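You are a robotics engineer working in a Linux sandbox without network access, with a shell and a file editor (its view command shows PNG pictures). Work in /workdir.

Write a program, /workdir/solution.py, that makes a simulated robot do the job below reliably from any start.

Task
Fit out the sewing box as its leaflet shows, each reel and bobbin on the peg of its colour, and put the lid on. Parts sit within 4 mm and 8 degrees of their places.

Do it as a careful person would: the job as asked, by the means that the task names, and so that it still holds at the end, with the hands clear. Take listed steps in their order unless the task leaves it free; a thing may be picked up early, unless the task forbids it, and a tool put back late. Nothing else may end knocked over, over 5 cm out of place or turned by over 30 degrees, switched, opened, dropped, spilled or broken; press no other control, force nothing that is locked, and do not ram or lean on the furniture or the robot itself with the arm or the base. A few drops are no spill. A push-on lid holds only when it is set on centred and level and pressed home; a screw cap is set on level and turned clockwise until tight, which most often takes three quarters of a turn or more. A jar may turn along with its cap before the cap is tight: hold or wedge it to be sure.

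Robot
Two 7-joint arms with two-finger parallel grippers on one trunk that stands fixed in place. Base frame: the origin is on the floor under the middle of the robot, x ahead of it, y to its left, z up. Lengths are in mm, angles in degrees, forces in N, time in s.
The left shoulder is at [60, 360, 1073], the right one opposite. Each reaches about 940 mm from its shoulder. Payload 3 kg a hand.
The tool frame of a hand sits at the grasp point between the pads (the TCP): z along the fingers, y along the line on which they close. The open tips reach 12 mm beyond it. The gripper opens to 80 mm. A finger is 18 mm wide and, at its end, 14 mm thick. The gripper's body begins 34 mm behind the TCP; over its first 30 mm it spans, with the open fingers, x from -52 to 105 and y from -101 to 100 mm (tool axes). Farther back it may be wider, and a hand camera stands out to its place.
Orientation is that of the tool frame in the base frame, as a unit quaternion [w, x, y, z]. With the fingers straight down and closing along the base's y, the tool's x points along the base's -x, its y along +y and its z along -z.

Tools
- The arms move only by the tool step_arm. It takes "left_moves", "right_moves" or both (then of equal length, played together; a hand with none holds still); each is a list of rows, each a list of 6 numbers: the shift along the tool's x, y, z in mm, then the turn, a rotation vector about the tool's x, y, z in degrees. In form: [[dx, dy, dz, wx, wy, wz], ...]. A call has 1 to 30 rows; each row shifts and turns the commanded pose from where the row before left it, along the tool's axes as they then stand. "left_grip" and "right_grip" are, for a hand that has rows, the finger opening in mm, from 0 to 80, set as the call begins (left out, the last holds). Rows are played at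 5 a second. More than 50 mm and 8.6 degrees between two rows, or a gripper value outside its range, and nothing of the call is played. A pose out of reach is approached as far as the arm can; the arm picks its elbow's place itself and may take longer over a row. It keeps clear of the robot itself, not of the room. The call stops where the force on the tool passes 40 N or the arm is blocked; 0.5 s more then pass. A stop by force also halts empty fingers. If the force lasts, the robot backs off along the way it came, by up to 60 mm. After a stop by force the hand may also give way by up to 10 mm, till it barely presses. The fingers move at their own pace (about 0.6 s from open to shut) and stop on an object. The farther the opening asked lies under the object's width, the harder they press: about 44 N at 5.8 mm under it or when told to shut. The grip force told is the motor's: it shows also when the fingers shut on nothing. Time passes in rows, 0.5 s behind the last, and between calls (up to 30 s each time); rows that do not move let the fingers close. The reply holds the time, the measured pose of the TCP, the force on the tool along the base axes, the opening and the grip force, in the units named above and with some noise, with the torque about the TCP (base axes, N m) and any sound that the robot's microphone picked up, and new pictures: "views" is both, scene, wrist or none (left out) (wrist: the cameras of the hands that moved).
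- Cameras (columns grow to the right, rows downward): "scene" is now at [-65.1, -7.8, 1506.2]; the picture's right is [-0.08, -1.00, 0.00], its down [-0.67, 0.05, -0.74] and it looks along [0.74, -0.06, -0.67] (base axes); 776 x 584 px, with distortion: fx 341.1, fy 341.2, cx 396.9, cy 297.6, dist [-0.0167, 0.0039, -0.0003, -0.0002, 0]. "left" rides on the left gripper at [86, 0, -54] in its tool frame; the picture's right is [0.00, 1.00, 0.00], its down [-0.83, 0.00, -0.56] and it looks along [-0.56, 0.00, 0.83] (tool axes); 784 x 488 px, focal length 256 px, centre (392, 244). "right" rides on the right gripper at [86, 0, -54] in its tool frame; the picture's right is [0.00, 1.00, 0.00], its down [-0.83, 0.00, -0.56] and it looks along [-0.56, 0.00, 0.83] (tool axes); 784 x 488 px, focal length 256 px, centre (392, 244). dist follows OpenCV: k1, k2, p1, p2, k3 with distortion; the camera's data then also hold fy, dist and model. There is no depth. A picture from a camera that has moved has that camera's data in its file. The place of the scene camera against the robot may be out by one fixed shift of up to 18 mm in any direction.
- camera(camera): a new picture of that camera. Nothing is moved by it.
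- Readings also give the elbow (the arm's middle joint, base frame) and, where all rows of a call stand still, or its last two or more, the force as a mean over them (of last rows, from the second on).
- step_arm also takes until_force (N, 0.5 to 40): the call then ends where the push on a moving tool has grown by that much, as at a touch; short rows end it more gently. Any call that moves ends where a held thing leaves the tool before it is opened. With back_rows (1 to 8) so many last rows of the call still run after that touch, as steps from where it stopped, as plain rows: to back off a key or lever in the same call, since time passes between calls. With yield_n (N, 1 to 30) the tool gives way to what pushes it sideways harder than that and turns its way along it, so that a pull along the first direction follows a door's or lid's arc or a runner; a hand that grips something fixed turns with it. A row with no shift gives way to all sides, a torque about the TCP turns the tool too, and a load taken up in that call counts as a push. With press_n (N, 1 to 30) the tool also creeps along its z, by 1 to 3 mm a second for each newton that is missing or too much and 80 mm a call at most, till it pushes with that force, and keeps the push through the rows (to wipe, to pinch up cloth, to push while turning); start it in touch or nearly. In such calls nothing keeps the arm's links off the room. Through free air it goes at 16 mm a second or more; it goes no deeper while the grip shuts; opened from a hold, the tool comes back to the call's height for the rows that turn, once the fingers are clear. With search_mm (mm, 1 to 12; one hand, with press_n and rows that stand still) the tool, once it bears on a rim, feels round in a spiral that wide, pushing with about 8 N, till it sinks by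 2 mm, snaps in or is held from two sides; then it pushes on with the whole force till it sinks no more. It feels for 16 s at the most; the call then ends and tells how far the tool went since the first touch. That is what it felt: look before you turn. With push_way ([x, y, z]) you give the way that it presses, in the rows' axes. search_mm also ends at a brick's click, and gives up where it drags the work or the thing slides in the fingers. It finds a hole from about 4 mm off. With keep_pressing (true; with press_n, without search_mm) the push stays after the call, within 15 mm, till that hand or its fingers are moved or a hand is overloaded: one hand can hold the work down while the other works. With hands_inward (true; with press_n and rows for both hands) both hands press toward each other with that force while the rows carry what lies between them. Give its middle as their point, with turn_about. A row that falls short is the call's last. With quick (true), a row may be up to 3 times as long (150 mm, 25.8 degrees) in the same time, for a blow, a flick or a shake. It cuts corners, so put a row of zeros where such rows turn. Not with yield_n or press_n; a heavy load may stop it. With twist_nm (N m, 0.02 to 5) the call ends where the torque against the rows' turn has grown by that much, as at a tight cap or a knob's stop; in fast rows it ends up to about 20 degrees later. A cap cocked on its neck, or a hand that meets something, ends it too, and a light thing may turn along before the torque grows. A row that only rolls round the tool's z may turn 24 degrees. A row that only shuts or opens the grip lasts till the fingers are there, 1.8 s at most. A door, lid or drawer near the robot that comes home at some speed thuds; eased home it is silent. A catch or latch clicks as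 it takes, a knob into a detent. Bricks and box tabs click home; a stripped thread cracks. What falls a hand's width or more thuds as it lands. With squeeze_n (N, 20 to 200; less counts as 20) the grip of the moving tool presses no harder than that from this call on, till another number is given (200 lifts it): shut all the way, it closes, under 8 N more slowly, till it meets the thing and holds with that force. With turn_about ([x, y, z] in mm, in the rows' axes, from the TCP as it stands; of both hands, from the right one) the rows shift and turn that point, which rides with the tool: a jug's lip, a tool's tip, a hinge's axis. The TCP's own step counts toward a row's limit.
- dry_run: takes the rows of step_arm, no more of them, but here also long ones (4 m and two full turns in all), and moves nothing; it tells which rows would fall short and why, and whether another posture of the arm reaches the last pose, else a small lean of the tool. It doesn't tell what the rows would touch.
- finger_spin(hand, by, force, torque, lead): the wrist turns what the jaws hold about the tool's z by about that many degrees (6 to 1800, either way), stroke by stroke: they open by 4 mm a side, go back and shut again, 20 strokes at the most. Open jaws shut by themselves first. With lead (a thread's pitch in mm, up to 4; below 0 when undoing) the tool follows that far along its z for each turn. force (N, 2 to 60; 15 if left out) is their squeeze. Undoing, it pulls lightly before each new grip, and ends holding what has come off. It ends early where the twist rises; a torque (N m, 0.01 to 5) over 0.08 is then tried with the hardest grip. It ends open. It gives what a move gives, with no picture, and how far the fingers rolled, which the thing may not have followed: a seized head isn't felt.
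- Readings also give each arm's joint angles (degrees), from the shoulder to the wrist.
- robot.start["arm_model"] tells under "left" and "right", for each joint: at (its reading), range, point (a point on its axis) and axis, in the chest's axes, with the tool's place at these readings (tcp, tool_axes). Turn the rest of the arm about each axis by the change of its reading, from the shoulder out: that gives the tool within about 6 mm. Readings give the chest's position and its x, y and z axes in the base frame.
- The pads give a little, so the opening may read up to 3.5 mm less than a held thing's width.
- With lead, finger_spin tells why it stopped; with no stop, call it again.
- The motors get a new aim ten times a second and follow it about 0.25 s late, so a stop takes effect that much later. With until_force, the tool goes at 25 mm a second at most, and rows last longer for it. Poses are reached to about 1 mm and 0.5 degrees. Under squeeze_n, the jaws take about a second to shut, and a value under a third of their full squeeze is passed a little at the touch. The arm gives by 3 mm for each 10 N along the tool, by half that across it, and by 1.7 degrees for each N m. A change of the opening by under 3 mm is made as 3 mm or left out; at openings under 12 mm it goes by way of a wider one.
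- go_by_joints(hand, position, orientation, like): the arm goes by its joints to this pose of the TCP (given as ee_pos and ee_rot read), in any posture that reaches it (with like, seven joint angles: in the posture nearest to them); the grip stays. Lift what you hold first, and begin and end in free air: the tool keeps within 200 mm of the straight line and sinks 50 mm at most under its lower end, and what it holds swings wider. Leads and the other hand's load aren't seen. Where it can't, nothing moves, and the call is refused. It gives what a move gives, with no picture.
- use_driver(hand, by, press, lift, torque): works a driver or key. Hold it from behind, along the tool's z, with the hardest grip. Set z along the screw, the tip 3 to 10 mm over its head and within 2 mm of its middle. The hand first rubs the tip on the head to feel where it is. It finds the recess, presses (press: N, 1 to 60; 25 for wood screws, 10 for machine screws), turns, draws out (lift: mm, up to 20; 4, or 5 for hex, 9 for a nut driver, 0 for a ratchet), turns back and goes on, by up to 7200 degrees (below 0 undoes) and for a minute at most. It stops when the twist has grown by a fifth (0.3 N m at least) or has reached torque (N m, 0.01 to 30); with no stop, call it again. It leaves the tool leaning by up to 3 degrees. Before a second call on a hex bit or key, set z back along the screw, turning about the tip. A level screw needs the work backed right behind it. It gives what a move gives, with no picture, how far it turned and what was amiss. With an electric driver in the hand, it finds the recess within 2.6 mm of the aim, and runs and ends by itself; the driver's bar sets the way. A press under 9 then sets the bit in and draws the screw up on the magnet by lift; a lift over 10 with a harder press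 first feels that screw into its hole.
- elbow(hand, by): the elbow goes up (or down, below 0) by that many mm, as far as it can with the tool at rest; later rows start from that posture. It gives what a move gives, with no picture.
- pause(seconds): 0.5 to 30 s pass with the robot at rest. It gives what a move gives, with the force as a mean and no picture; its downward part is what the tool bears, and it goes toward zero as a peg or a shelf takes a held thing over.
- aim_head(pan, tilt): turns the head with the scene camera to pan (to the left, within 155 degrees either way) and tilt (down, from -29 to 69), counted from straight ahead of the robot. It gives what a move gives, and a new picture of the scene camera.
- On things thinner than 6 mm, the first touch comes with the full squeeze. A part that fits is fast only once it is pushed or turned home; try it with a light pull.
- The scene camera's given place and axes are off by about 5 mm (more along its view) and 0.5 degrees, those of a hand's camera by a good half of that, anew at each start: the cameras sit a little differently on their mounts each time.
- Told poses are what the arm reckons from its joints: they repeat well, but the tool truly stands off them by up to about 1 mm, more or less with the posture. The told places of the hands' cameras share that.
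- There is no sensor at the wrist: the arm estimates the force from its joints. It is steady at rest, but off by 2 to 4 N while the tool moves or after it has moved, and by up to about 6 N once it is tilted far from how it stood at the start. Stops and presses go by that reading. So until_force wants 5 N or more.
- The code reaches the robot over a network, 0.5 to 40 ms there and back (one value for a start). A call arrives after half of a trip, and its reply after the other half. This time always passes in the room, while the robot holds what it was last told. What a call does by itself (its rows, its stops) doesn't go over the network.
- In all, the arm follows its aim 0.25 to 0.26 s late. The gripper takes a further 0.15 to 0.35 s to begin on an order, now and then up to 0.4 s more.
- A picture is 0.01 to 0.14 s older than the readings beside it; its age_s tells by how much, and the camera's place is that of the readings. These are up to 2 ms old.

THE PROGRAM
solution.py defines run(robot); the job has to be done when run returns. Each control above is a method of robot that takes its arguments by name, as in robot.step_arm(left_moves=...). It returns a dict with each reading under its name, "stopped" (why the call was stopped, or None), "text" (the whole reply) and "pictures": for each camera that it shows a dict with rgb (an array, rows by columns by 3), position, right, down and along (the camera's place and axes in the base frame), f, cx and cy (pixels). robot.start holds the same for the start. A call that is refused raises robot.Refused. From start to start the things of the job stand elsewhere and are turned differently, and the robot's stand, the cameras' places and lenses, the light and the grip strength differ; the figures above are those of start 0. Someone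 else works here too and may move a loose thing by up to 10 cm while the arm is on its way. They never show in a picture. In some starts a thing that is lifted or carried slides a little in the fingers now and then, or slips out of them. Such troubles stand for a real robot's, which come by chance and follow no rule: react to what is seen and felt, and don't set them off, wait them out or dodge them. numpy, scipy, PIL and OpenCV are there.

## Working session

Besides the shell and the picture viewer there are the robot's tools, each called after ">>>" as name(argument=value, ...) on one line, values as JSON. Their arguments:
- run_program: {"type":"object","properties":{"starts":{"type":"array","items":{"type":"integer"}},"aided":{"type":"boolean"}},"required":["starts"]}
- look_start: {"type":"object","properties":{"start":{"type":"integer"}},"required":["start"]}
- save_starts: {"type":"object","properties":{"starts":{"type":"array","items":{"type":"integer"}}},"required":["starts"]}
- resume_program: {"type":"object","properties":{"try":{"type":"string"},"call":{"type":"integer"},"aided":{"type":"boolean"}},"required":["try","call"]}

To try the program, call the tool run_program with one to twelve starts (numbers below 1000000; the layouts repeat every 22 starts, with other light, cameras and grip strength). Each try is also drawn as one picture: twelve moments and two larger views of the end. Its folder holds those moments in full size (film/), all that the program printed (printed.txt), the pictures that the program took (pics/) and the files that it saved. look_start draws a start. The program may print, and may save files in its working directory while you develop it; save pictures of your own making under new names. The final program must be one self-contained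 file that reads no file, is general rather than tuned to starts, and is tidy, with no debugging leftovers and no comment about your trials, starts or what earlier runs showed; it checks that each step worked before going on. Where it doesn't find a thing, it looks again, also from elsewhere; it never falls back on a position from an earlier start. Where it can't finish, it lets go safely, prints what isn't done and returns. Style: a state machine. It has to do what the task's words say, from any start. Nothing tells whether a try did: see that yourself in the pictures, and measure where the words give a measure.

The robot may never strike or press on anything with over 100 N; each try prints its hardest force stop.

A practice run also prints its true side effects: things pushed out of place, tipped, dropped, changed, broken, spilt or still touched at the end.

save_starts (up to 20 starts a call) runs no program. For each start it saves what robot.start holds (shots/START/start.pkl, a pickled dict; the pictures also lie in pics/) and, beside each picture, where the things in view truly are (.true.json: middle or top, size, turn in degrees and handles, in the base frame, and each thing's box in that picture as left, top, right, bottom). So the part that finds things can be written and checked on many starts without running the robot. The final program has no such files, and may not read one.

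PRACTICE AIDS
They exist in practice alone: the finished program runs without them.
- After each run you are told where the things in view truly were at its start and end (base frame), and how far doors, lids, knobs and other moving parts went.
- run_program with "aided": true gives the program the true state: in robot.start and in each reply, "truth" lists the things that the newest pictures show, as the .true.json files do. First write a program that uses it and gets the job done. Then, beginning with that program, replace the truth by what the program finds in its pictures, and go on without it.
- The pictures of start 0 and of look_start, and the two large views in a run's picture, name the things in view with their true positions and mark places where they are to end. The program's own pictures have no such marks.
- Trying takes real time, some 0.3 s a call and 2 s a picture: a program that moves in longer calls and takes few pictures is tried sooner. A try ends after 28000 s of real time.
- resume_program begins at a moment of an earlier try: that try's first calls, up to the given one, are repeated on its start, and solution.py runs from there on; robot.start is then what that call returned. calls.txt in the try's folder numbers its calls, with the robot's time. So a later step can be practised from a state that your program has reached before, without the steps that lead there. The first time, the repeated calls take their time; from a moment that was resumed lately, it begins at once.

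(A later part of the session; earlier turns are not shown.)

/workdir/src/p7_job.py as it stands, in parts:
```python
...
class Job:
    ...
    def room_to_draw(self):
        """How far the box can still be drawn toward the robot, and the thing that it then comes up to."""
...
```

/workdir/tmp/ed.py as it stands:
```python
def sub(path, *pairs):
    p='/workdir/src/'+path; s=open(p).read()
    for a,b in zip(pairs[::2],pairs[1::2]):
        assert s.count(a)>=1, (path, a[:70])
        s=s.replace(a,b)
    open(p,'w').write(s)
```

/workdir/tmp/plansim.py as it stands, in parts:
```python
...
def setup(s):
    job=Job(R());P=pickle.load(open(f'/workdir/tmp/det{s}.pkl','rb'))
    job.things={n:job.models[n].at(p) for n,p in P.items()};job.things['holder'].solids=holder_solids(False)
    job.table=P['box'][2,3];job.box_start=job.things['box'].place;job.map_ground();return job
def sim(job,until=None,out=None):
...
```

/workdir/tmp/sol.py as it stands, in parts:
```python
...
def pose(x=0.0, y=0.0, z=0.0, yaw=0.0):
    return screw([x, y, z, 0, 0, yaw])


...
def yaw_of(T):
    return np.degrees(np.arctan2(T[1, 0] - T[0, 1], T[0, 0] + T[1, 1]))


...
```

```bash
cd /workdir; sed -n 260,480p src/p7_job.py; cat tmp/build.sh; cat tmp/devtail.py; ls tmp; ls
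```

```text
        self.map_ground()
        return self.choose

    def choose(self):
        name = next((name for name in self.steps if name not in self.fitted), None)
        if name is None:
            return self.finish
        all_upright = all(thing.upright for thing in self.others())
        if 'thimble' not in self.fitted and all_upright and self.tries['draw'] < 5 and self.room_to_draw()[0] >= 6:
            return self.draw_box
        self.tries[name] += 1
        if self.tries[name] > TRIES:
            return self.give_up(f'the {name} would not go in')
        self.part, self.step = self.things[name], self.steps[name]
        self.receiver, self.plan = self.things[self.step.receiver], self.plan_fitting(self.part)
        return self.approach if self.plan else self.make_way

    def make_way(self):
        """No one grip takes the part to its place: sets it, or else what is in the way, down in front of the box."""
        wanted = self.part
        loose = sorted(self.others(wanted, *self.assembly()), key=lambda thing: norm(thing.place - wanted.place))
        near = [thing for thing in loose if norm(thing.place - wanted.place) < 120]
        for part in (wanted, *[self.room_to_draw()[1]] * wanted.upright, *near):
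            if part and part.name in self.steps and (part is wanted or not self.tries[part.name, wanted.name]):
                for spot in self.relays(part) if part is wanted else self.spots_for(part, 0, yaw_of(part.pose), 4):
                    self.plan = self.plan_for(part, spot)
                    if self.plan:
                        self.tries[part.name, wanted.name] += 1
                        self.part, self.step, self.receiver = part, self.steps[part.name], None
                        return self.approach
        return self.give_up(f'no grip takes the {wanted.name} to its place')

    def draw_box(self):
        """Hooks the fingers behind the front wall and draws the box closer, so that the hands reach all of it."""
        self.tries['draw'] += 1
        box, distance, points = self.things['box'], self.room_to_draw()[0], hand_skin(30)
        hooks = np.array([tool_pose((-45, 0, LIP_TOP + 5), yaw, tilt) for yaw in (0, 180) for tilt in range(-20, 21, 5)])
        costs = np.abs(angles_of(hooks)[1]) / 5
        for things, shift in ((self.others(), 0), (self.others(*self.assembly()), distance + 10)):
            reliefs = {margin: relief(things, self.ground, margin) for margin in MARGINS}
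            costs = costs + rate_poses(pose(-shift) @ box.pose @ hooks, self.arms, reliefs, points)[0]
        if np.isinf(costs.min()):
            return self.choose
        arm, k = np.unravel_index(costs.argmin(), costs.shape)
        fingers = apply(hooks[k], points)
        play = fingers[fingers[:, 2] < LIP_TOP, 0].min() + INSIDE[0]
        self.use(self.arms[arm])
        self.travel(raised(box.pose @ hooks[k], 70), 30)
        if self.locate(box, [self.look()], 2, 1) and self.move(box.pose @ hooks[k], until_force=8):
            start = self.arm.pose
            self.move(pose(-distance - play) @ start, stride=4, until_force=20)
            for thing in self.assembly():
                thing.pose = pose(min(self.arm.pose[0, 3] - start[0, 3] + play, 0)) @ thing.pose
            self.move(pose(4) @ self.arm.pose)
        self.move(raised(self.arm.pose, 80))
        self.locate(box, [self.look()], 3, 1)
        return self.choose

    def approach(self):
        """Comes down on the part, and looks twice on the way."""
        part, hold = self.part, self.plan.hold
        part.pose = self.plan.start
        self.use(self.plan.arm)
        self.travel(raised(part.pose @ hold, 80), self.plan.opening)
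        views = [self.look()]
        if not self.locate(part, views, 3):
            return self.search_again
        above = np.clip(part.corners()[:, 2].max() + 16 - (part.pose @ hold)[2, 3], 10, 35)
        if not self.move(raised(part.pose @ hold, above), until_force=10):
            return self.back_off
        views.append(self.look())
        if not (self.locate(part.at(part.pose), views[-1:], 1) and self.locate(part, views, 1, 1)):
            return self.back_off
        self.move(raised(part.pose @ hold, above - 3))
        self.move(part.pose @ hold, stride=3, until_force=8)
        return self.grasp if norm(self.arm.pose[:3, 3] - (part.pose @ hold)[:3, 3]) < 3 else self.back_off

    def back_off(self):
        self.hold = None
        self.move(raised(self.arm.pose, 60), stride=10)
        return self.search_again

    def grasp(self):
        part, arm = self.part, self.arm
        arm.grip(0, squeeze_n=20 if self.step.soft else 200)
        if not self.holding():
            arm.grip(self.plan.opening)
            return self.back_off
        view, across = self.look(), arm.pose[:3, 1]
        part.pose = pose(*across * (across @ (arm.pose[:3, 3] - (part.pose @ self.plan.hold)[:3, 3]))) @ part.pose
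        self.held_shape = part.squashed((arm.opening + 1) / self.step.width) if self.step.soft else part
        fit(self.held_shape, [view], self.others(), [(*0.4 * across, 0, 0, 0), *part.freedoms(0.3)], 1, arm.pose[:3, 3])
        self.plan.start = part.pose = self.held_shape.pose
        self.hold = self.first_hold = inverse(part.pose) @ arm.pose
        self.first_sight = self.sight_in_hand(view, np.eye(4))
        self.seat = inverse(self.receiver.pose) @ self.plan.goal if self.receiver else None
        return self.carry

    def carry(self):
        self.move(raised(self.arm.pose, 15), stride=4)
        self.travel(self.tool_at(self.entry() + 40))
        self.tries['align'] = 0
        return self.align

    def align(self):
        """Looks from two heights, and brings the part just over its place."""
        self.tries['align'] += 1
        views = []
        for height, shift in ((40, 2), (6, 0.7)):
            self.move(self.tool_at(self.entry() + height), stride=10, until_force=10)
            views.append(self.look())
            self.follow_slide(views[-1])
            if self.receiver:
                self.locate(self.receiver, views, shift, 1)
        return self.insert

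    def insert(self):
        """Lowers the part by feel. Where it catches, tries again a little to each side."""
        arm, fall, height = self.arm, self.plan.fall, self.entry() + 3
        for x, y in NUDGES:
            nudge = pose(*apply(pose(yaw=angles_of(arm.pose)[0]), (x, y, 0)))
            self.move(nudge @ self.tool_at(height))
            slow = max(min(self.entry(), height) - 10, fall)
            if self.move(nudge @ self.tool_at(slow), stride=1.5, until_force=7):
                self.move(nudge @ self.tool_at(fall - 1), stride=2.5, until_force=7)
            short = arm.pose[2, 3] - self.tool_at(fall)[2, 3]
            if short < 2.5 or not self.receiver and self.tries['align'] > 1:
                return self.release
            self.move(raised(arm.pose, 3))
            height = fall + short + 3
        self.move(raised(arm.pose, self.entry() + 6 - min(height, self.entry())), stride=3)
        return self.align if self.tries['align'] < 2 else self.put_back

    def put_back(self):
        """The part will not go in as it is held: takes it back to where it stood, for a new grip."""
        self.receiver, self.plan.goal, self.plan.fall = None, self.plan.start, 0.0
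        return self.carry

    def release(self):
        arm = self.arm
        if self.receiver and self.step.press:
            self.move(raised(arm.pose, -8), stride=1.5, until_force=self.step.press)
            self.move(raised(arm.pose, 0.5))
        self.part.pose = self.tool_at(0) @ inverse(self.hold)
        self.hold = None
        arm.grip(self.plan.opening)
        self.move(raised(arm.pose, 30), stride=5)
        self.move(raised(arm.pose, 45), opening=80)
        return self.check

    def check(self):
        views = [self.look()]
        if not self.receiver:
            return self.choose if self.locate(self.part, views, 2) else self.search_again
        return self.accept if self.sits(self.part, views) else self.search_again

    def accept(self):
        self.part.pose = self.seat_of(self.part)
        self.fitted.append(self.part.name)
        return self.choose

    def search_again(self):
        """The part is not where it was thought to be: looks around there, then all over the table."""
        part, spot = self.part, self.part.place
        arm = self.arms[int(spot[1] < 0)] if abs(spot[1]) > 100 else self.arm
        x, y = np.clip(spot[0], 600, 750), spot[1] * arm.sign
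        views = self.look_around(arm, [(x + dx, y + dy, 900, yaw) for dx, dy, yaw in CLOSE_SURVEY])
        for thing in self.others(part, *self.assembly()[1:]):
            if norm(thing.place - spot) < 130 and not self.locate(thing, nearest_views(views, thing.place), 2):
                if thing.name in self.steps:
                    self.find_again(thing.name, views)
        for viewpoints in (SURVEY, SECOND_SURVEY, None):
            if self.receiver and self.sits(part, nearest_views(views, self.seat_of(part)[:3, 3])):
                return self.accept
            if self.find_again(part.name, views):
                self.map_ground()
                return self.choose
            for arm in self.arms if viewpoints else ():
                views += self.look_around(arm, viewpoints)
        return self.give_up(f'not found: {part.name}')

    def retreat(self):
        """Something unforeseen has stopped the arm: lifts the hand clear, and begins the step anew."""
        self.tries['retreat'] += 1
        if self.tries['retreat'] > 4 or self.extent is None:
            return self.give_up('the arm is hindered')
        self.move(raised(self.arm.pose, 50), stride=10)
        return self.choose if self.hold is None else self.put_back

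    def give_up(self, reason):
        print(f'Stopped, {reason}. Not done: {", ".join(name for name in self.steps if name not in self.fitted)}.')
        return self.finish

    def finish(self):
        """Sets down whatever is still held, and takes the hand away."""
        arm = self.arm
        if self.hold is not None:
            self.hold = None
            with contextlib.suppress(Hindered):
                self.move(raised(arm.pose, self.table + 12 - arm.pose[2, 3]), stride=5, until_force=6)
            arm.grip(self.plan.opening)
            self.move(raised(arm.pose, 60), stride=10)
        self.travel(arm.home, 80)

    def advance(self, state):
        """Runs a state and gives the next one, which is a recovery if the state is cut short."""
        try:
            return state()
        except Slipped:
            return self.back_off
        except (Hindered, self.arms[0].robot.Refused):
            return None if state == self.finish else self.retreat


def run(robot):
    job = Job(robot)
    state = job.survey
    while state:
        state = job.advance(state)
#!/bin/bash
cd /workdir; cat src/p[0-9]_*.py > tmp/sol.py; cat tmp/sol.py tmp/devtail.py > tmp/soldev.py
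[ "$1" = dev ] && cp tmp/soldev.py solution.py
[ "$1" = final ] && cp tmp/sol.py solution.py
python -m py_compile tmp/soldev.py


# ================= development only
import pickle as _pk, time as _time, traceback as _tb, os as _os
np.set_printoptions(precision=2, suppress=True, linewidth=220)
_LOG = [None]
def log(*a):
    if _LOG[0]: print(*a, file=_LOG[0], flush=True)
def _six(T): return np.r_[T[:3, 3], rotation_of(T)]
_fit = fit
_QUIET = [0]
def fit(thing, views, others, freedoms, span=1.0, pivot=None):
    b = thing.pose.copy(); s = _fit(thing, views, others, freedoms, span, pivot)
    if not _QUIET[0]:
        log('    fit', thing.name, [getattr(v, 'k', None) for v in views], 'sup %.2f' % s, 'at', thing.pose[:3, 3], 'd', thing.pose[:3, 3] - b[:3, 3], rotation_of(thing.pose @ inverse(b)))
    return s
_search = search
def search(thing, views, others, rests):
    _QUIET[0] += 1
    try: r = _search(thing, views, others, rests)
    finally: _QUIET[0] -= 1
    log('    search', thing.name, None if r[1] is None else (r[1][:3, 3].round(1), round(yaw_of(r[1])), round(lean_of(r[1]))), '%.2f' % r[0])
    return r
_look = Arm.look
_VIEWS = {}
def _look2(self):
    v = _look(self); v.k = self.robot.n
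    if getattr(self.robot, 'replay', False): _VIEWS[v.k] = v
    return v
Arm.look = _look2
class _Rec:
    def __init__(s, robot):
        s.r = robot; s.start = robot.start; s.Refused = robot.Refused; s.n = 0; s.f = open('calls.pkl', 'wb'); s.dump('start', {}, robot.start)
    def dump(s, name, kw, r):
        d = dict(r); d['pictures'] = {k: {**p, 'rgb': cv2.imencode('.png', p['rgb'])[1]} for k, p in r.get('pictures', {}).items()}
        _pk.dump((name, kw, d), s.f); s.f.flush()
    def __getattr__(s, name):
        def call(**kw):
            r = getattr(s.r, name)(**kw); s.n += 1; s.dump(name, kw, r); _logcall(s.n, name, kw, r); return r
        return call
def _logcall(n, name, kw, r):
    h = 'left' if 'left_moves' in kw else 'right'
    if 'right_ee_pos' not in r: log('  #%d' % n, name, r['text'][:200]); return
    o = {k: v for k, v in kw.items() if 'moves' not in k}
    extra = ' OUT_OF_REACH' if 'out of reach' in r['text'] else ''
    if 'search_mm' in kw or r.get('sound') or 'heard' in r['text']: extra += ' TEXT ' + r['text'][:260].replace('\n', '|')
    log('  #%d' % n, h[0], len(kw.get(h + '_moves', [])), o or '', 't%.0f' % r['t'], r[h + '_ee_pos'], 'F', r[h + '_contact_force'], 'o', r[h + '_opening'], ('STOP ' + r['stopped'][:60]) if r['stopped'] else '', extra)
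def _drive(job, hook=None):
    state = job.survey
    while state:
        log('STATE', state.__name__, job.part.name if job.part else '')
        if state.__name__ == 'approach':
            p = job.plan; log('    plan', p.arm.side, 'cost %.1f' % p.cost, 'fall %.1f' % p.fall, 'pick', np.array(angles_of(p.start @ p.hold)), '%.0f' % p.arm.stretch(p.start @ p.hold), 'place', np.array(angles_of(p.goal @ p.hold)), '%.0f' % p.arm.stretch(p.goal @ p.hold), 'hold', p.hold[:3, 3], 'open', p.opening, 'to', job.receiver.name if job.receiver else p.goal[:3, 3])
        if hook: hook(job, state.__name__)
        state = job.advance(state)
    log('END', len(job.fitted), {k: v for k, v in job.tries.items() if v > 1})
def run(robot):
    _LOG[0] = open('log.txt', 'w')
    try: _drive(Job(_Rec(robot)))
    except Exception: log(_tb.format_exc()); print('CRASH', _tb.format_exc()[-300:])
__pycache__
a.png
b.png
ba.py
ba2.py
ba8.log
ba9.log
build.sh
c1.pkl
c2.pkl
cal.pkl
cal.py
cl.py
col.py
coll.py
cols.pkl
d1.log
d2.log
det.py
det0.pkl
det1.pkl
det10.pkl
det11.pkl
det12.pkl
det13.pkl
det14.pkl
det15.pkl
det16.pkl
det17.pkl
det18.pkl
det19.pkl
det2.pkl
det20.pkl
det21.pkl
det3.pkl
det4.pkl
det5.pkl
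det6.pkl
det7.pkl
det8.pkl
det9.pkl
detall.sh
dev.py
devtail.py
ed.py
geo.py
geom.py
hand.py
init22.py
ins.py
j.py
j2.py
leaf.py
leafall.py
leaflet.png
lg.sh
m.py
meas.py
ov.py
ov0.png
ov1.png
ov2.py
p005.pkl
plansim.py
poses22.pkl
probe_lib.py
q005.pkl
raw.py
raw2.py
res.py
rp.py
sheet.py
show.py
slides.py
sol.py
soldev.py
soldev_new.py
sq.py
src_v1
st.sh
t.py
t2.py
t2a.txt
t2b.txt
v.py
pics
runs
shots
solution.py
src
start0
tmp
```

```bash
cd /workdir; cat tmp/rp.py tmp/sq.py tmp/raw2.py tmp/lg.sh tmp/st.sh tmp/plansim.py; ls runs runs/016 runs/016/* | head -80
```

```text
import sys,pickle,glob,time
sys.path.insert(0,'/workdir/tmp')
import soldev
from soldev import *
from dev import draw,sheet
def calls(d,rgb=True):
    f=open(d+'/calls.pkl','rb');C=[]
    while True:
        try: c=pickle.load(f)
        except EOFError: break
        C.append(c)
    return C
def unpack(r):
    r=dict(r);r['pictures']={k:{**p,'rgb':cv2.imdecode(p['rgb'],1)} for k,p in r['pictures'].items()};return r
class Done(Exception): pass
class Fake:
    replay=True
    class Refused(Exception): pass
    def __init__(s,d,stop=10**9):
        s.C=calls(d);s.start=unpack(s.C[0][2]);s.n=0;s.stop=stop
    def __getattr__(s,name):
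        def call(**kw):
            if s.n+1>=len(s.C) or s.n>=s.stop: raise Done
            s.n+=1;n,k,r=s.C[s.n]
            if n!=name or set(k)!=set(kw): print('DIVERGED at',s.n);raise Done
            soldev._logcall(s.n,name,kw,r)
            return unpack(r)
        return call
def rundir(k,s): return f'/workdir/runs/{k:03d}_start{s}'
def replay(d,stop=10**9,hook=None,verbose=False):
    soldev._LOG[0]=sys.stdout if verbose else None
    job=Job(Fake(d,stop))
    try: soldev._drive(job,hook)
    except Done: pass
    return job
V=soldev._VIEWS
from rp import *
soldev._QUIET[0]=1
def views_for(run,s):
    C=calls(rundir(run,s));L=open(rundir(run,s)+'/log.txt').read().split('STATE grasp pincushion')[1].split('\n')
    k=int([l for l in L if 'views' in l][0].split('#')[1].split()[0])
    class R: start=unpack(C[0][2])
    kw=C[k][1];side='left' if 'left_moves' in kw else 'right'
    at=[l for l in L if 'fit pinc' in l][0].split('at [')[1].split(']')[0].split()
    # calibrate from survey views
    arm=Arm(R(),side);vs=[]
    def mk(i):
        r=unpack(C[i][2]);arm.read(r);p=r['pictures'][side];arm.pose[:3,:3]=camera_pose(p)[:3,:3]@arm.told_mount[:3,:3].T
        return View(p,arm.pose@arm.mount,Thing('hand',hand_solids(round(arm.opening)),arm.pose.copy()))
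    idx=[i for i in range(1,40) if side in C[i][2]['pictures']][:4]
    arm.calibrate([mk(i) for i in idx])
    v=mk(k);return v,np.array(at,float),arm.pose.copy(),arm.opening
ims=[]
for s in (27,24,26,28):
    v,at,tool,o=views_for(15,s);yaw=angles_of(tool)[0];base=catalogue()['pincushion'];res=[]
    for sx in (1,1.04,1.08):
      for sy in (o/53,o/53+.03,.92,1):
        for sz in (1,1.04,1.08):
            t=Thing('pincushion',[Solid(q.corners*(sx,sy,sz),q.stuff) for q in base],pose(*at,yaw))
            sup=fit(t,[v],[],t.freedoms(.5));res.append((round(sup,2),sx,round(sy,2),sz,(t.pose[:3,3]-at).round(1).tolist()))
    print(s,o,sorted(res)[::-1][:4])
# raw2.py run start:call ...
from rp import *
ims=[];CC={}
for a in sys.argv[2:]:
    s,k=map(int,a.split(':'))
    if s not in CC: CC={s:calls(rundir(int(sys.argv[1]),s))}
    C=CC[s]
    while not C[k][2]['pictures']: k+=1
    im=np.ascontiguousarray(list(unpack(C[k][2])['pictures'].values())[0]['rgb'][::-1,::-1,::-1]);im=cv2.resize(im,(588,366),interpolation=cv2.INTER_AREA)
    cv2.putText(im,f'{s}:{k}',(4,26),0,.7,(0,0,255),2);ims.append(im)
sheet(ims,3)
#!/bin/bash
# lg.sh dir from-pattern nlines [skip]
n=$(grep -n -- "$2" $1/log.txt | sed -n "${4:-1}p" | cut -d: -f1)
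sed -n "$n,$((n+$3))p" $1/log.txt | grep -v "'views'" | sed "s/'until_force': /uf/; s/stopped in row/row/; s/ ([a-z]* hand): the force on the tool changed//; s/  */ /g; s/\[ /[/g; s/ \]/]/g" | cut -c1-150
#!/bin/bash
# st.sh run : unusual state sequences
for d in /workdir/runs/$1_start*; do [ -f $d/log.txt ] || continue; echo "== $d $(grep -c 'left the tool' $d/log.txt) slips, $(grep -c OUT_OF $d/log.txt) oor; $(tail -1 $d/log.txt | cut -c1-150)"; grep "STATE" $d/log.txt | awk '{printf "%s ", $2; if($2=="choose") printf "[%s %s %s]\n",$3,$4,$5}' | grep -v "^approach grasp carry align insert release check accept choose\|^survey\|^draw_box choose\|^finish" | sed 's/approach grasp carry/AGC/g; s/align insert/AI/g; s/release check/RC/g; s/search_again/SEARCH/g; s/ choose//' | uniq -c | cut -c5-; done
from dev import *
class R:
    start=pickle.load(open('/workdir/shots/0/start.pkl','rb'))
def setup(s):
    job=Job(R());P=pickle.load(open(f'/workdir/tmp/det{s}.pkl','rb'))
    job.things={n:job.models[n].at(p) for n,p in P.items()};job.things['holder'].solids=holder_solids(False)
    job.table=P['box'][2,3];job.box_start=job.things['box'].place;job.map_ground();return job
def sim(job,until=None,out=None):
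    out=[] if out is None else out
    for _ in range(40):
        if next((n for n in job.steps if n not in job.fitted),None)==until: break
        st=job.choose()
        if st.__name__=='draw_box':
            d=job.room_to_draw()[0];out.append(f'PULL{d}')
            for t in job.assembly(): t.pose=pose(-d)@t.pose
            continue
        if st.__name__=='make_way': st=st();out.append('RELAY')
        if st.__name__!='approach': out.append('FAIL');break
        p=job.plan;nm=''.join(w[0] for w in job.part.name.split())
        out.append(f"{nm}:{p.arm.side[0]}{p.cost:.0f}/{angles_of(p.start@p.hold)[1]:.0f}/{angles_of(p.goal@p.hold)[1]:.0f}"+(f"^{p.fall:.0f}" if p.fall>0 else '')+(f"@{p.hold[1,3]:.0f}" if abs(p.hold[1,3])>9 else '')+('!' if p.opening<job.step.width+8 else ''))
        job.part.pose=p.goal
        if job.receiver: job.accept()
    return out
if __name__=='__main__':
    for s in map(int,sys.argv[1:]):
        t0=time.time();o=sim(setup(s))
        print(s,round(time.time()-t0),' '.join(x for x in o if ':' not in x or int(x.split(':')[1][1:].split('/')[0])>4 or '@' in x or '!' in x or x[:2]=='l:'),flush=True)
runs:
002_start1
004_start0
005_start0
006_start0
007_start0
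008_start0
008_start1
008_start10
008_start2
008_start3
008_start4
008_start5
008_start6
008_start7
008_start8
008_start9
009_start11
009_start12
009_start13
009_start14
009_start15
009_start16
009_start17
009_start18
009_start19
009_start20
009_start21
010_start24
010_start25
010_start26
010_start27
010_start28
010_start29
010_start30
010_start31
010_start32
010_start33
010_start34
010_start35
011_start8
012_start24
012_start26
012_start27
012_start28
012_start31
012_start37
013_start0
014_start0
015_start24
015_start26
015_start27
015_start28
016_start25
016_start31
016_start37
016_start38
016_start39
016_start40
016_start41
016_start42
016_start43
016_start44
016_start45
016_start51ls: cannot access 'runs/016': No such file or directory
ls: cannot access 'runs/016/*': No such file or directory
```

```bash
cd /workdir/tmp; python - <<'E'
from ed import sub
sub('p7_job.py',"""        for part in (wanted, *[self.room_to_draw()[1]] * wanted.upright, *near):""","""        for part in (wanted, self.room_to_draw()[1] if wanted.upright else None, *near):""")
E
./build.sh dev; ./st.sh 016; time python plansim.py $(seq 0 21); nproc; free -m
```

```text
== /workdir/runs/016_start25 0 slips, 0 oor;   #241 r 1 {'views': 'wrist'} t443 [810.3, 25.0, 884.1] F [3.1, 0.2, -3.5] o 24.4  
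  1 AGC AI AI put_back carry AI RC [second short divider]
  1 approach SEARCH [rack  ]
  1 AGC align 
== /workdir/runs/016_start31 0 slips, 0 oor; END 14 {'pincushion': 11}
 10 approach back_off SEARCH [pincushion  ]
== /workdir/runs/016_start37 0 slips, 0 oor; END 18 {'draw': 2, 'red reel': 2}
  1 approach SEARCH [red reel ]
== /workdir/runs/016_start38 0 slips, 0 oor; STATE choose yellow bobbin
  1 AGC AI RC SEARCH accept [rack  ]
  4 approach back_off SEARCH [yellow bobbin ]
== /workdir/runs/016_start39 0 slips, 0 oor; END 17 {'draw': 2, 'lid': 11}
  1 approach SEARCH accept [green bobbin ]
  8 AGC AI RC SEARCH [lid  ]
  2 AGC AI AI put_back carry AI RC [lid  ]
== /workdir/runs/016_start40 0 slips, 0 oor; 
  1 AGC AI AI RC SEARCH accept [rack  ]
  1 approach back_off SEARCH [red reel ]
  1 make_way 
== /workdir/runs/016_start41 0 slips, 0 oor; STATE choose needle case
  1 approach back_off SEARCH accept [green bobbin ]
== /workdir/runs/016_start42 0 slips, 0 oor; STATE choose green reel
  1 approach SEARCH [rack  ]
== /workdir/runs/016_start43 1 slips, 0 oor;     fit rack [115, 117, 113, 153] sup 0.04 at [805.85 -10.14 748.8 ] d [-1.6  -0.68 -1.16] [ 0.04  0.09 -0.1 ]
  1 AGC back_off SEARCH 
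== /workdir/runs/016_start44 0 slips, 0 oor; END 18 {'draw': 2}
== /workdir/runs/016_start45 0 slips, 0 oor;   #169 l 5  t328 [601.4, -98.5, 784.1] F [0.5, -1.0, -2.3] o 24.1  
  1 approach SEARCH [rack  ]
  1 AGC 
== /workdir/runs/016_start51 1 slips, 0 oor; 
  1 AGC back_off SEARCH [second short divider]
  1 make_way 
0 2 PULL17 ld:r7/20/20@-60 PULL25 rr:r6/30/30^0 t:r14/30/30^5 p:r6/-25/-25^16 bt:r5/-20/-20^14 l:l2/10/10
1 2 PULL35 ld:l7/5/5@-60 ssd:l2/5/5@10 PULL7 rr:r6/30/30^8 t:r14/30/30^5 p:r7/-35/-35^16 bt:r5/-25/-25^15 l:l4/-25/-25
2 2 PULL27 ld:l6/20/20@45 rr:r8/30/30^3 yr:l5/25/25^9 yb:r6/30/30^4 gb:r5/15/15^0 PULL15 t:r14/30/30^5 bt:r5/-25/-25^15 l:l1/-20/-20
3 3 PULL39 ld:l5/10/10@-30 ssd:l2/5/5@10 rr:r6/30/30^3 yr:r5/25/25^2 RELAY p:r7/-35/-35^16 bt:r5/-25/-25^15 l:l0/5/5
4 2 PULL32 ld:l7/5/5@-60 rr:r7/30/30^3 yr:l7/15/15^8 PULL10 p:r7/-35/-35^13 bt:r10/-45/-45^15 l:l1/-10/-10
5 3 PULL41 ld:l6/5/5@45 rr:r6/30/30^0 yr:l7/20/20^8 yb:r5/25/25 RELAY bt:r5/-20/-20^14 l:l0/5/5
6 2 PULL11 ld:l13/5/5@90 fsd:l2/0/0@10 ssd:l4/10/10@20 PULL31 rr:r6/30/30^0 t:r14/30/30^5 p:r6/-25/-25^16 l:l1/-5/-5
7 3 PULL39 ld:l6/5/5@-45 ssd:l2/5/5@10 rr:r6/30/30^11 RELAY p:r5/-20/-20^15 bt:r7/-35/-35^15 l:l3/-20/-20
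Stopped, no grip takes the lid to its place. Not done: lid.
8 2 PULL42 ssd:l2/5/5@10 rr:r6/30/30^4 t:r14/30/30^5 bt:r5/-25/-25^15 RELAY FAIL
9 2 PULL42 ld:l4/15/15@-15 t:r13/30/30^5 p:r12/-45/-45^13 bt:r5/-25/-25^15 l:l0/5/5
10 3 PULL40 ld:l5/10/10@-30 ssd:r2/5/5@-10 rr:r6/30/30^11 RELAY p:r5/-25/-25^16 bt:r6/-25/-25^15 l:l1/-10/-10
11 2 PULL42 ld:l5/10/10@-30 rr:r6/30/30^4 t:l9/30/30^6 p:r5/-15/-15^15 bt:r6/-35/-35^15 l:l1/10/10
12 2 PULL26 ld:r5/20/20@-45 PULL16 rr:r6/30/30^8 t:r14/30/30^5 p:r5/-15/-15^15 bt:r5/-25/-25^15 l:l0/5/5
13 2 PULL25 ld:l6/15/15@-45 ssd:l3/5/5@20 PULL17 rr:r6/30/30^8 t:r14/30/30^5 p:r5/-20/-20^15 l:l0/5/5
14 2 PULL30 ld:l8/5/5@60 PULL12 rr:r6/30/30^8 t:r14/30/30^5 p:r5/10/10^14 bt:r5/-25/-25^15 l:l0/5/5
15 2 PULL9 PULL33 bt:r7/-40/-40^15 l:l2/-25/-25
16 2 PULL35 ld:l7/5/5@-60 ssd:l2/5/5@10 rr:r7/30/30^11 yr:l7/20/20^8 PULL7 t:l5/15/15 bt:r6/-35/-35^15 l:l0/5/5
17 2 PULL35 ld:l7/5/5@60 ssd:l2/5/5@10 PULL7 rr:r6/30/30^0 p:r5/-15/-15^15 bt:r5/-20/-20^14 l:l0/5/5
18 2 PULL42 ld:l5/5/5@45 ssd:l2/5/5@10 rr:r6/30/30^8 t:r13/30/30^5 p:r5/-10/-10^14 bt:r5/-25/-25^15 l:l2/10/10
19 2 PULL42 rr:r6/30/30^8 t:r14/30/30^5 p:r5/-15/-15^15 bt:r9/-40/-40^15 l:l1/5/5
20 2 PULL13 ld:l10/10/10@-90 fsd:l1/0/0@10 ssd:l3/15/15@10 PULL29 rr:r6/25/25^9 rb:r6/25/25^0 t:r14/30/30^5 p:r6/-30/-30^16 bt:r5/-20/-20^14 l:l0/5/5
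21 2 PULL42 ld:l5/10/10@-15 rr:r6/30/30^0 t:r13/30/30^5 p:r13/-45/-45^13 bt:r6/-30/-30^15 l:l1/-5/-5
2
               total        used        free      shared  buff/cache   available
Mem:            3984         368        3327          13         514        3616
Swap:              0           0           0
real	0m48.061s
user	1m13.453s
sys	0m3.630s
```

View /workdir/start0/pics/000_scene.png

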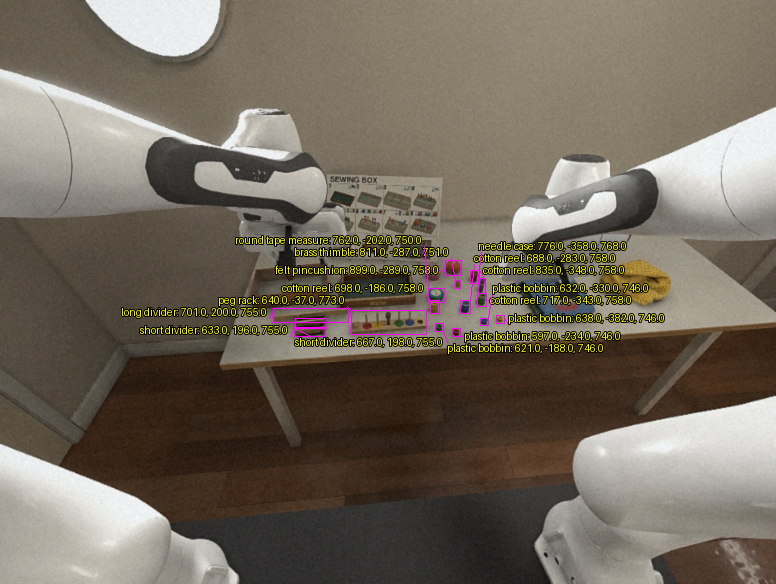

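View /workdir/tmp/leaflet.png

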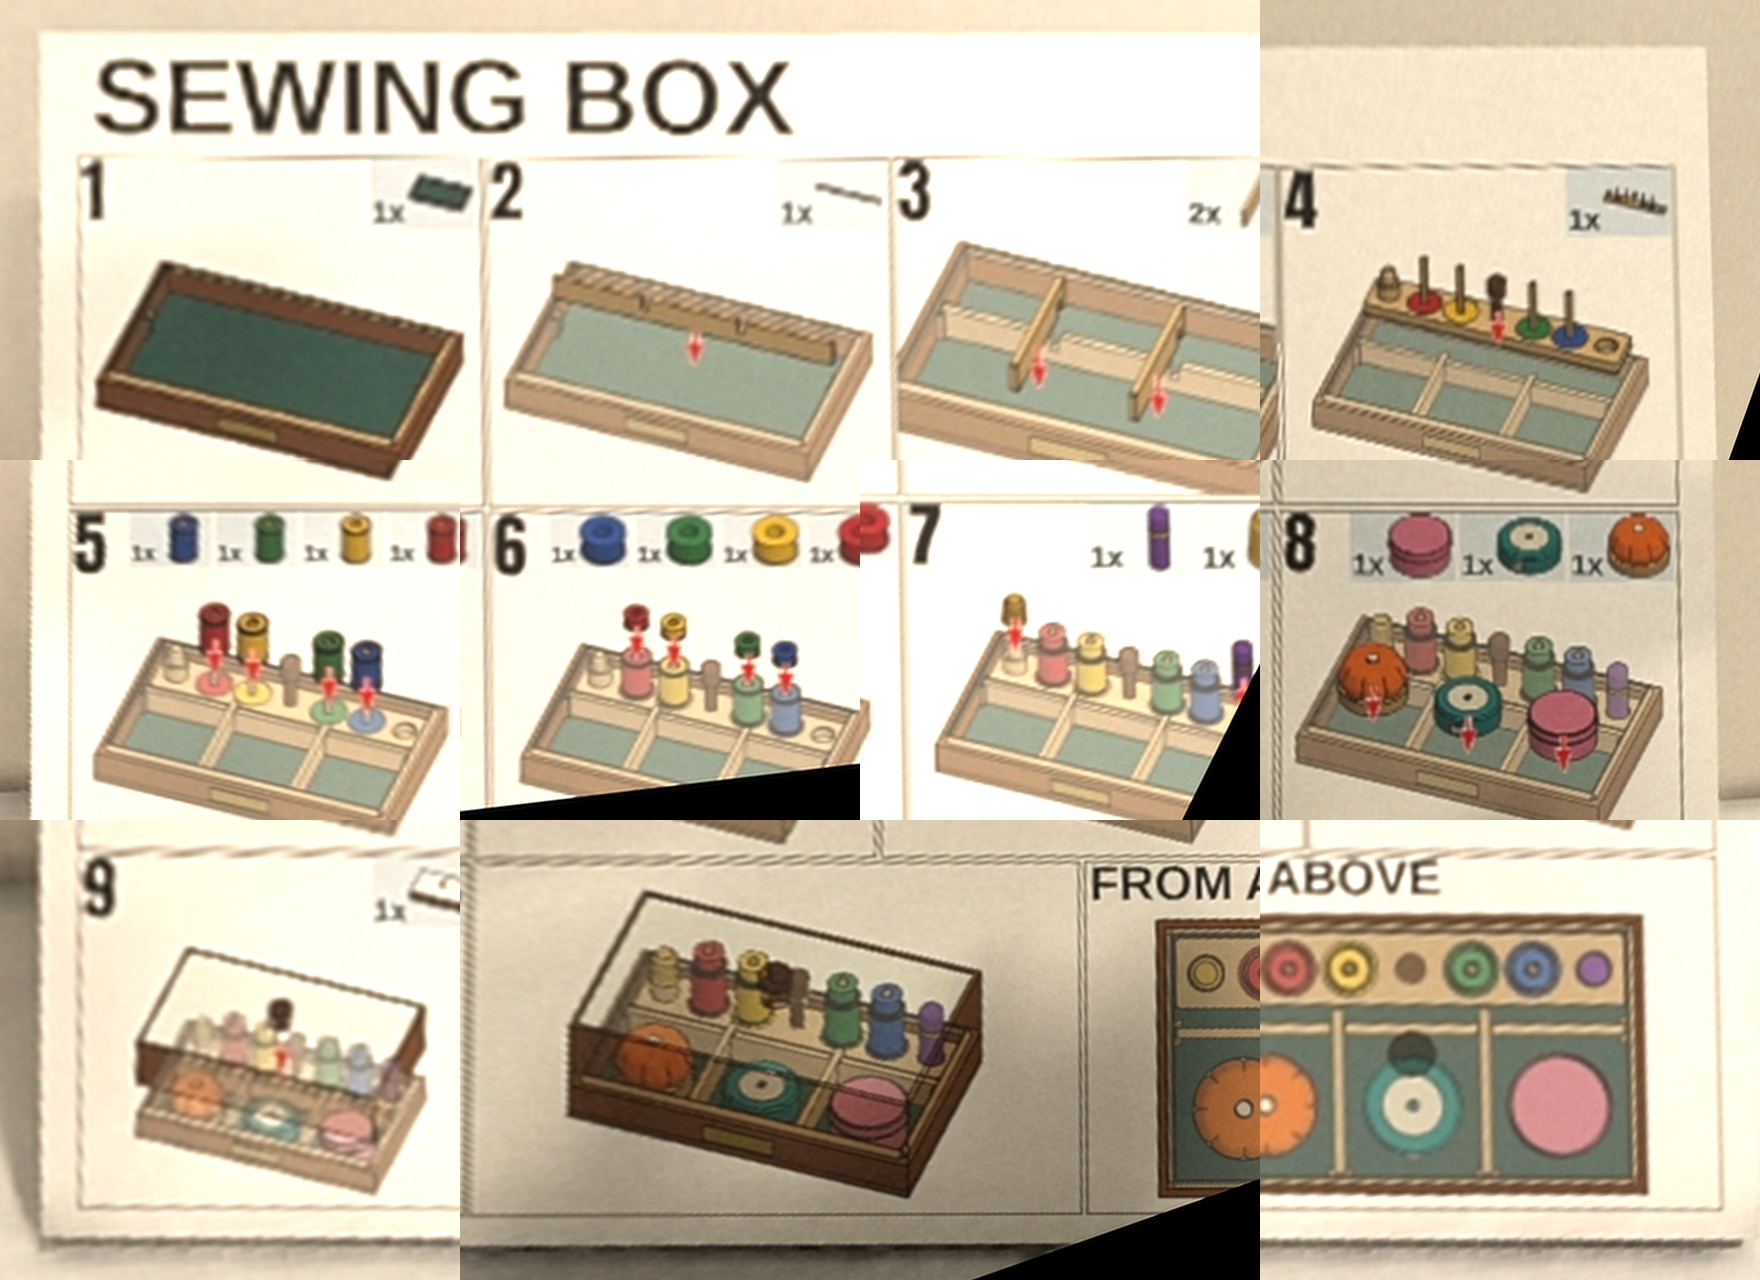

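```bash
cd /workdir/tmp; cat > t3.py <<'E'
from plansim import *
for s in range(22):
    job=setup(s);lid=job.things['lid'];print(s,'lid',lid.pose[:3,3].round(),round(yaw_of(lid.pose)),'box',job.things['box'].pose[:3,3].round(), round(yaw_of(job.things['box'].pose),1))
for s in (3,5,7,10,8):
    job=setup(s);print(s,' '.join(sim(job)))
E
python t3.py; cat dev.py
```

```text
0 lid [839. 274. 740.] -176 box [806. -10. 740.] 0.0
1 lid [864. 286. 740.] 180 box [807. -10. 740.] -0.0
2 lid [885. 278. 740.] 7 box [805. -10. 740.] 0.1
3 lid [840. 273. 740.] -7 box [806. -10. 740.] -0.0
4 lid [862. 298. 740.] -3 box [806. -10. 740.] 0.0
5 lid [817. 286. 740.] 3 box [807.  -9. 740.] 0.0
6 lid [822. 278. 740.] 176 box [806. -11. 740.] 0.0
7 lid [842. 270. 740.] -175 box [807. -10. 740.] 0.1
8 lid [903. 257. 740.] 178 box [806. -10. 740.] -0.3
9 lid [833. 268. 740.] 6 box [806. -11. 740.] -0.1
10 lid [768. 259. 740.] -176 box [806. -10. 740.] -0.0
11 lid [830. 286. 740.] -177 box [806. -10. 740.] -0.0
12 lid [834. 289. 740.] -2 box [805.  -9. 740.] 0.0
13 lid [825. 267. 740.] 0 box [807. -11. 740.] 0.0
14 lid [775. 270. 740.] -5 box [807. -10. 740.] -0.0
15 lid [853. 168. 740.] -18 box [ 805. -109.  740.] 0.1
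16 lid [798. 273. 740.] 7 box [806. -10. 740.] 0.1
17 lid [836. 276. 740.] 5 box [806. -10. 740.] 0.0
18 lid [835. 289. 740.] -175 box [806. -11. 740.] 0.1
19 lid [828. 274. 740.] 177 box [806. -10. 740.] 0.1
20 lid [834. 276. 740.] 17 box [805. -10. 740.] -0.1
21 lid [824. 284. 740.] -175 box [805. -10. 740.] -0.1
3 PULL39 ld:l5/10/10@-30 fsd:l1/-0/0 ssd:l2/5/5@10 r:r2/15/15 rr:r6/30/30^3 yr:r5/25/25^2 gr:r1/15/15^1 br:r1/10/10^0 rb:l1/10/10 yb:l2/15/15^0 gb:r2/15/15^0 bb:r1/10/10 nc:r1/5/5 RELAY t:r0/-10/-10 t:l2/20/20 p:r7/-35/-35^16 tm:r4/5/5^13 bt:r5/-25/-25^15 l:l0/5/5
5 PULL41 ld:l6/5/5@45 fsd:l1/0/0 ssd:l2/5/5 r:r2/15/15 rr:r6/30/30^0 yr:l7/20/20^8 gr:r1/15/15^1 br:r1/10/10^0 rb:l2/15/15^0 yb:r5/25/25 gb:r2/15/15^0 bb:r1/10/10 nc:r0/5/5 RELAY t:r0/-10/-10 t:l2/15/15 p:r4/10/10^14 tm:r4/0/0^12 bt:r5/-20/-20^14 l:l0/5/5
7 PULL39 ld:l6/5/5@-45 fsd:l1/-0/0 ssd:l2/5/5@10 r:r2/15/15 rr:r6/30/30^11 yr:l4/20/20^8 gr:r1/15/15^1 br:r1/10/10^0 rb:l2/-25/-25 yb:r4/30/30 gb:r2/15/15^0 bb:r1/10/10 nc:r1/5/5 RELAY t:r0/-10/-10 t:l2/10/10 p:r5/-20/-20^15 tm:r4/0/0^12 bt:r7/-35/-35^15 l:l3/-20/-20
10 PULL40 ld:l5/10/10@-30 fsd:l1/-0/0 ssd:r2/5/5@-10 r:r1/15/15 rr:r6/30/30^11 yr:l4/20/20^8 gr:r1/15/15^1 br:r1/10/10^0 rb:l3/-25/-25 yb:r4/25/25 gb:r2/15/15^0 bb:r1/10/10 nc:r0/5/5 RELAY t:r0/-10/-10 t:l3/25/25 p:r5/-25/-25^16 tm:r4/5/5^13 bt:r6/-25/-25^15 l:l1/-10/-10
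Stopped, no grip takes the lid to its place. Not done: lid.
8 PULL42 ld:l3/20/20 fsd:l0/-5/-5 ssd:l2/5/5@10 r:r1/15/15 rr:r6/30/30^4 yr:l4/20/20^8 gr:r1/15/15^1 br:r1/10/10^0 rb:l2/10/10 yb:l3/25/25 gb:r2/10/10 bb:r1/10/10 nc:r0/5/5 t:r14/30/30^5 p:r4/-10/-10^14 tm:r4/0/0^12 bt:r5/-25/-25^15 RELAY FAIL
import sys,pickle,glob,time
sys.path.insert(0,'/workdir/tmp')
from sol import *
import sol
np.set_printoptions(precision=2,suppress=True,linewidth=200)
HS={}
def hs(w):
    w=round(w*2)/2
    if w not in HS: HS[w]=hand_solids(w)
    return HS[w]
_a=np.radians(34.0)
def told(pic):
    M=np.array([pic['right'],pic['down'],pic['along']]).T;u,s,vt=np.linalg.svd(M)
    T=np.eye(4);T[:3,:3]=u@vt;T[:3,3]=pic['position'];return T
def toolT(rd,h):
    q=rd[h+'_ee_rot'];T=np.eye(4);T[:3,:3]=Rotation.from_quat([*q[1:],q[0]]).as_matrix();T[:3,3]=rd[h+'_ee_pos'];return T
def load(path):
    REC=pickle.load(open(path,'rb'));R,C,m,v,Y=pickle.load(open(path+'.ba','rb'));V=[]
    for k,(tag,h,rd,_,pic) in enumerate(REC):
        T=np.eye(4);T[:3,:3]=R[k];T[:3,3]=C[k]
        w=View(pic,T,Thing('hand',hs(rd[h+'_opening']),toolT(rd,h)))
        w.side=h;w.tag=tag;w.rd=rd;w.k=k;w.told=told(pic);V.append(w)
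    return V
def rec(s): return glob.glob(f'/workdir/runs/00[89]_start{s}/rec.pkl')[0]
def draw(view,things,others=(),centre=None,half=None,size=520,spacing=3,gam=.8):
    P=[Outline(view,t,list(others)+list(things),spacing) for t in things]
    px=np.vstack([o.pixels for o in P])
    if centre is None:
        lo,hi=px.min(0),px.max(0);c=(lo+hi)/2;half=half or (hi-lo).max()/2+8
    else: c=view.project(np.array(centre,float))
    S=size/(2*half);g=np.mgrid[:size,:size][::-1].transpose(1,2,0)
    uv=(c-(g-size/2)/S).astype('f4')
    im=cv2.remap(view.image,uv[...,0],uv[...,1],cv2.INTER_CUBIC)
    im=np.ascontiguousarray((255*np.clip(im/1.25,0,1)**gam).astype('u1')[...,::-1])
    for p in px:
        q=(c-p)*S+size/2;cv2.circle(im,(int(q[0]*4),int(q[1]*4)),5,(255,255,0),-1,cv2.LINE_AA,2)
    cv2.putText(im,str(getattr(view,'k','')),(4,16),0,.55,(0,0,255),2)
    return im
def sheet(ims,cols,out='/workdir/tmp/a.png'):
    ims=list(ims)
    while len(ims)%cols: ims.append(ims[0]*0)
    cv2.imwrite(out,np.vstack([np.hstack(ims[i:i+cols]) for i in range(0,len(ims),cols)]))
def best_views(V,p,n,side=None):
    o=[]
    for v in V:
        if side and v.side!=side: continue
        px=v.project(np.array(p,float))
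        if v.shows(px,30) and (px[1]<300 or abs(px[0]-392)<70): o.append((norm(v.camera[:3,3]-p),v.k))
    return [V[k] for d,k in sorted(o)[:n]]
def calib(REC,side):
    E=[r for r in REC if r[1]==side];N=inverse(toolT(E[0][2],side))@told(E[0][4]);Z=pose(z=5000)
    vs=[View(r[4],Z@N,None) for r in E if r[2][side+'_opening']>79];H=Thing('hand',hand_solids(80),Z.copy())
    for v in vs: v.hand=H
    fit(H,vs,[],np.diag([3,3,3,.2,.2,.2]),1.5,Z[:3,3]+N[:3,3])
    return N,inverse(H.pose)@Z@N
def loadf(path):
    REC=pickle.load(open(path,'rb'));K={h:calib(REC,h) for h in('left','right')};V=[]
    for k,(tag,h,rd,_,pic) in enumerate(REC):
        N,M=K[h];T=told(pic)@inverse(N);T[:3,3]=rd[h+'_ee_pos']
        w=View(pic,T@M,Thing('hand',hs(rd[h+'_opening']),T));w.side=h;w.tag=tag;w.rd=rd;w.k=k;V.append(w)
    return V
```

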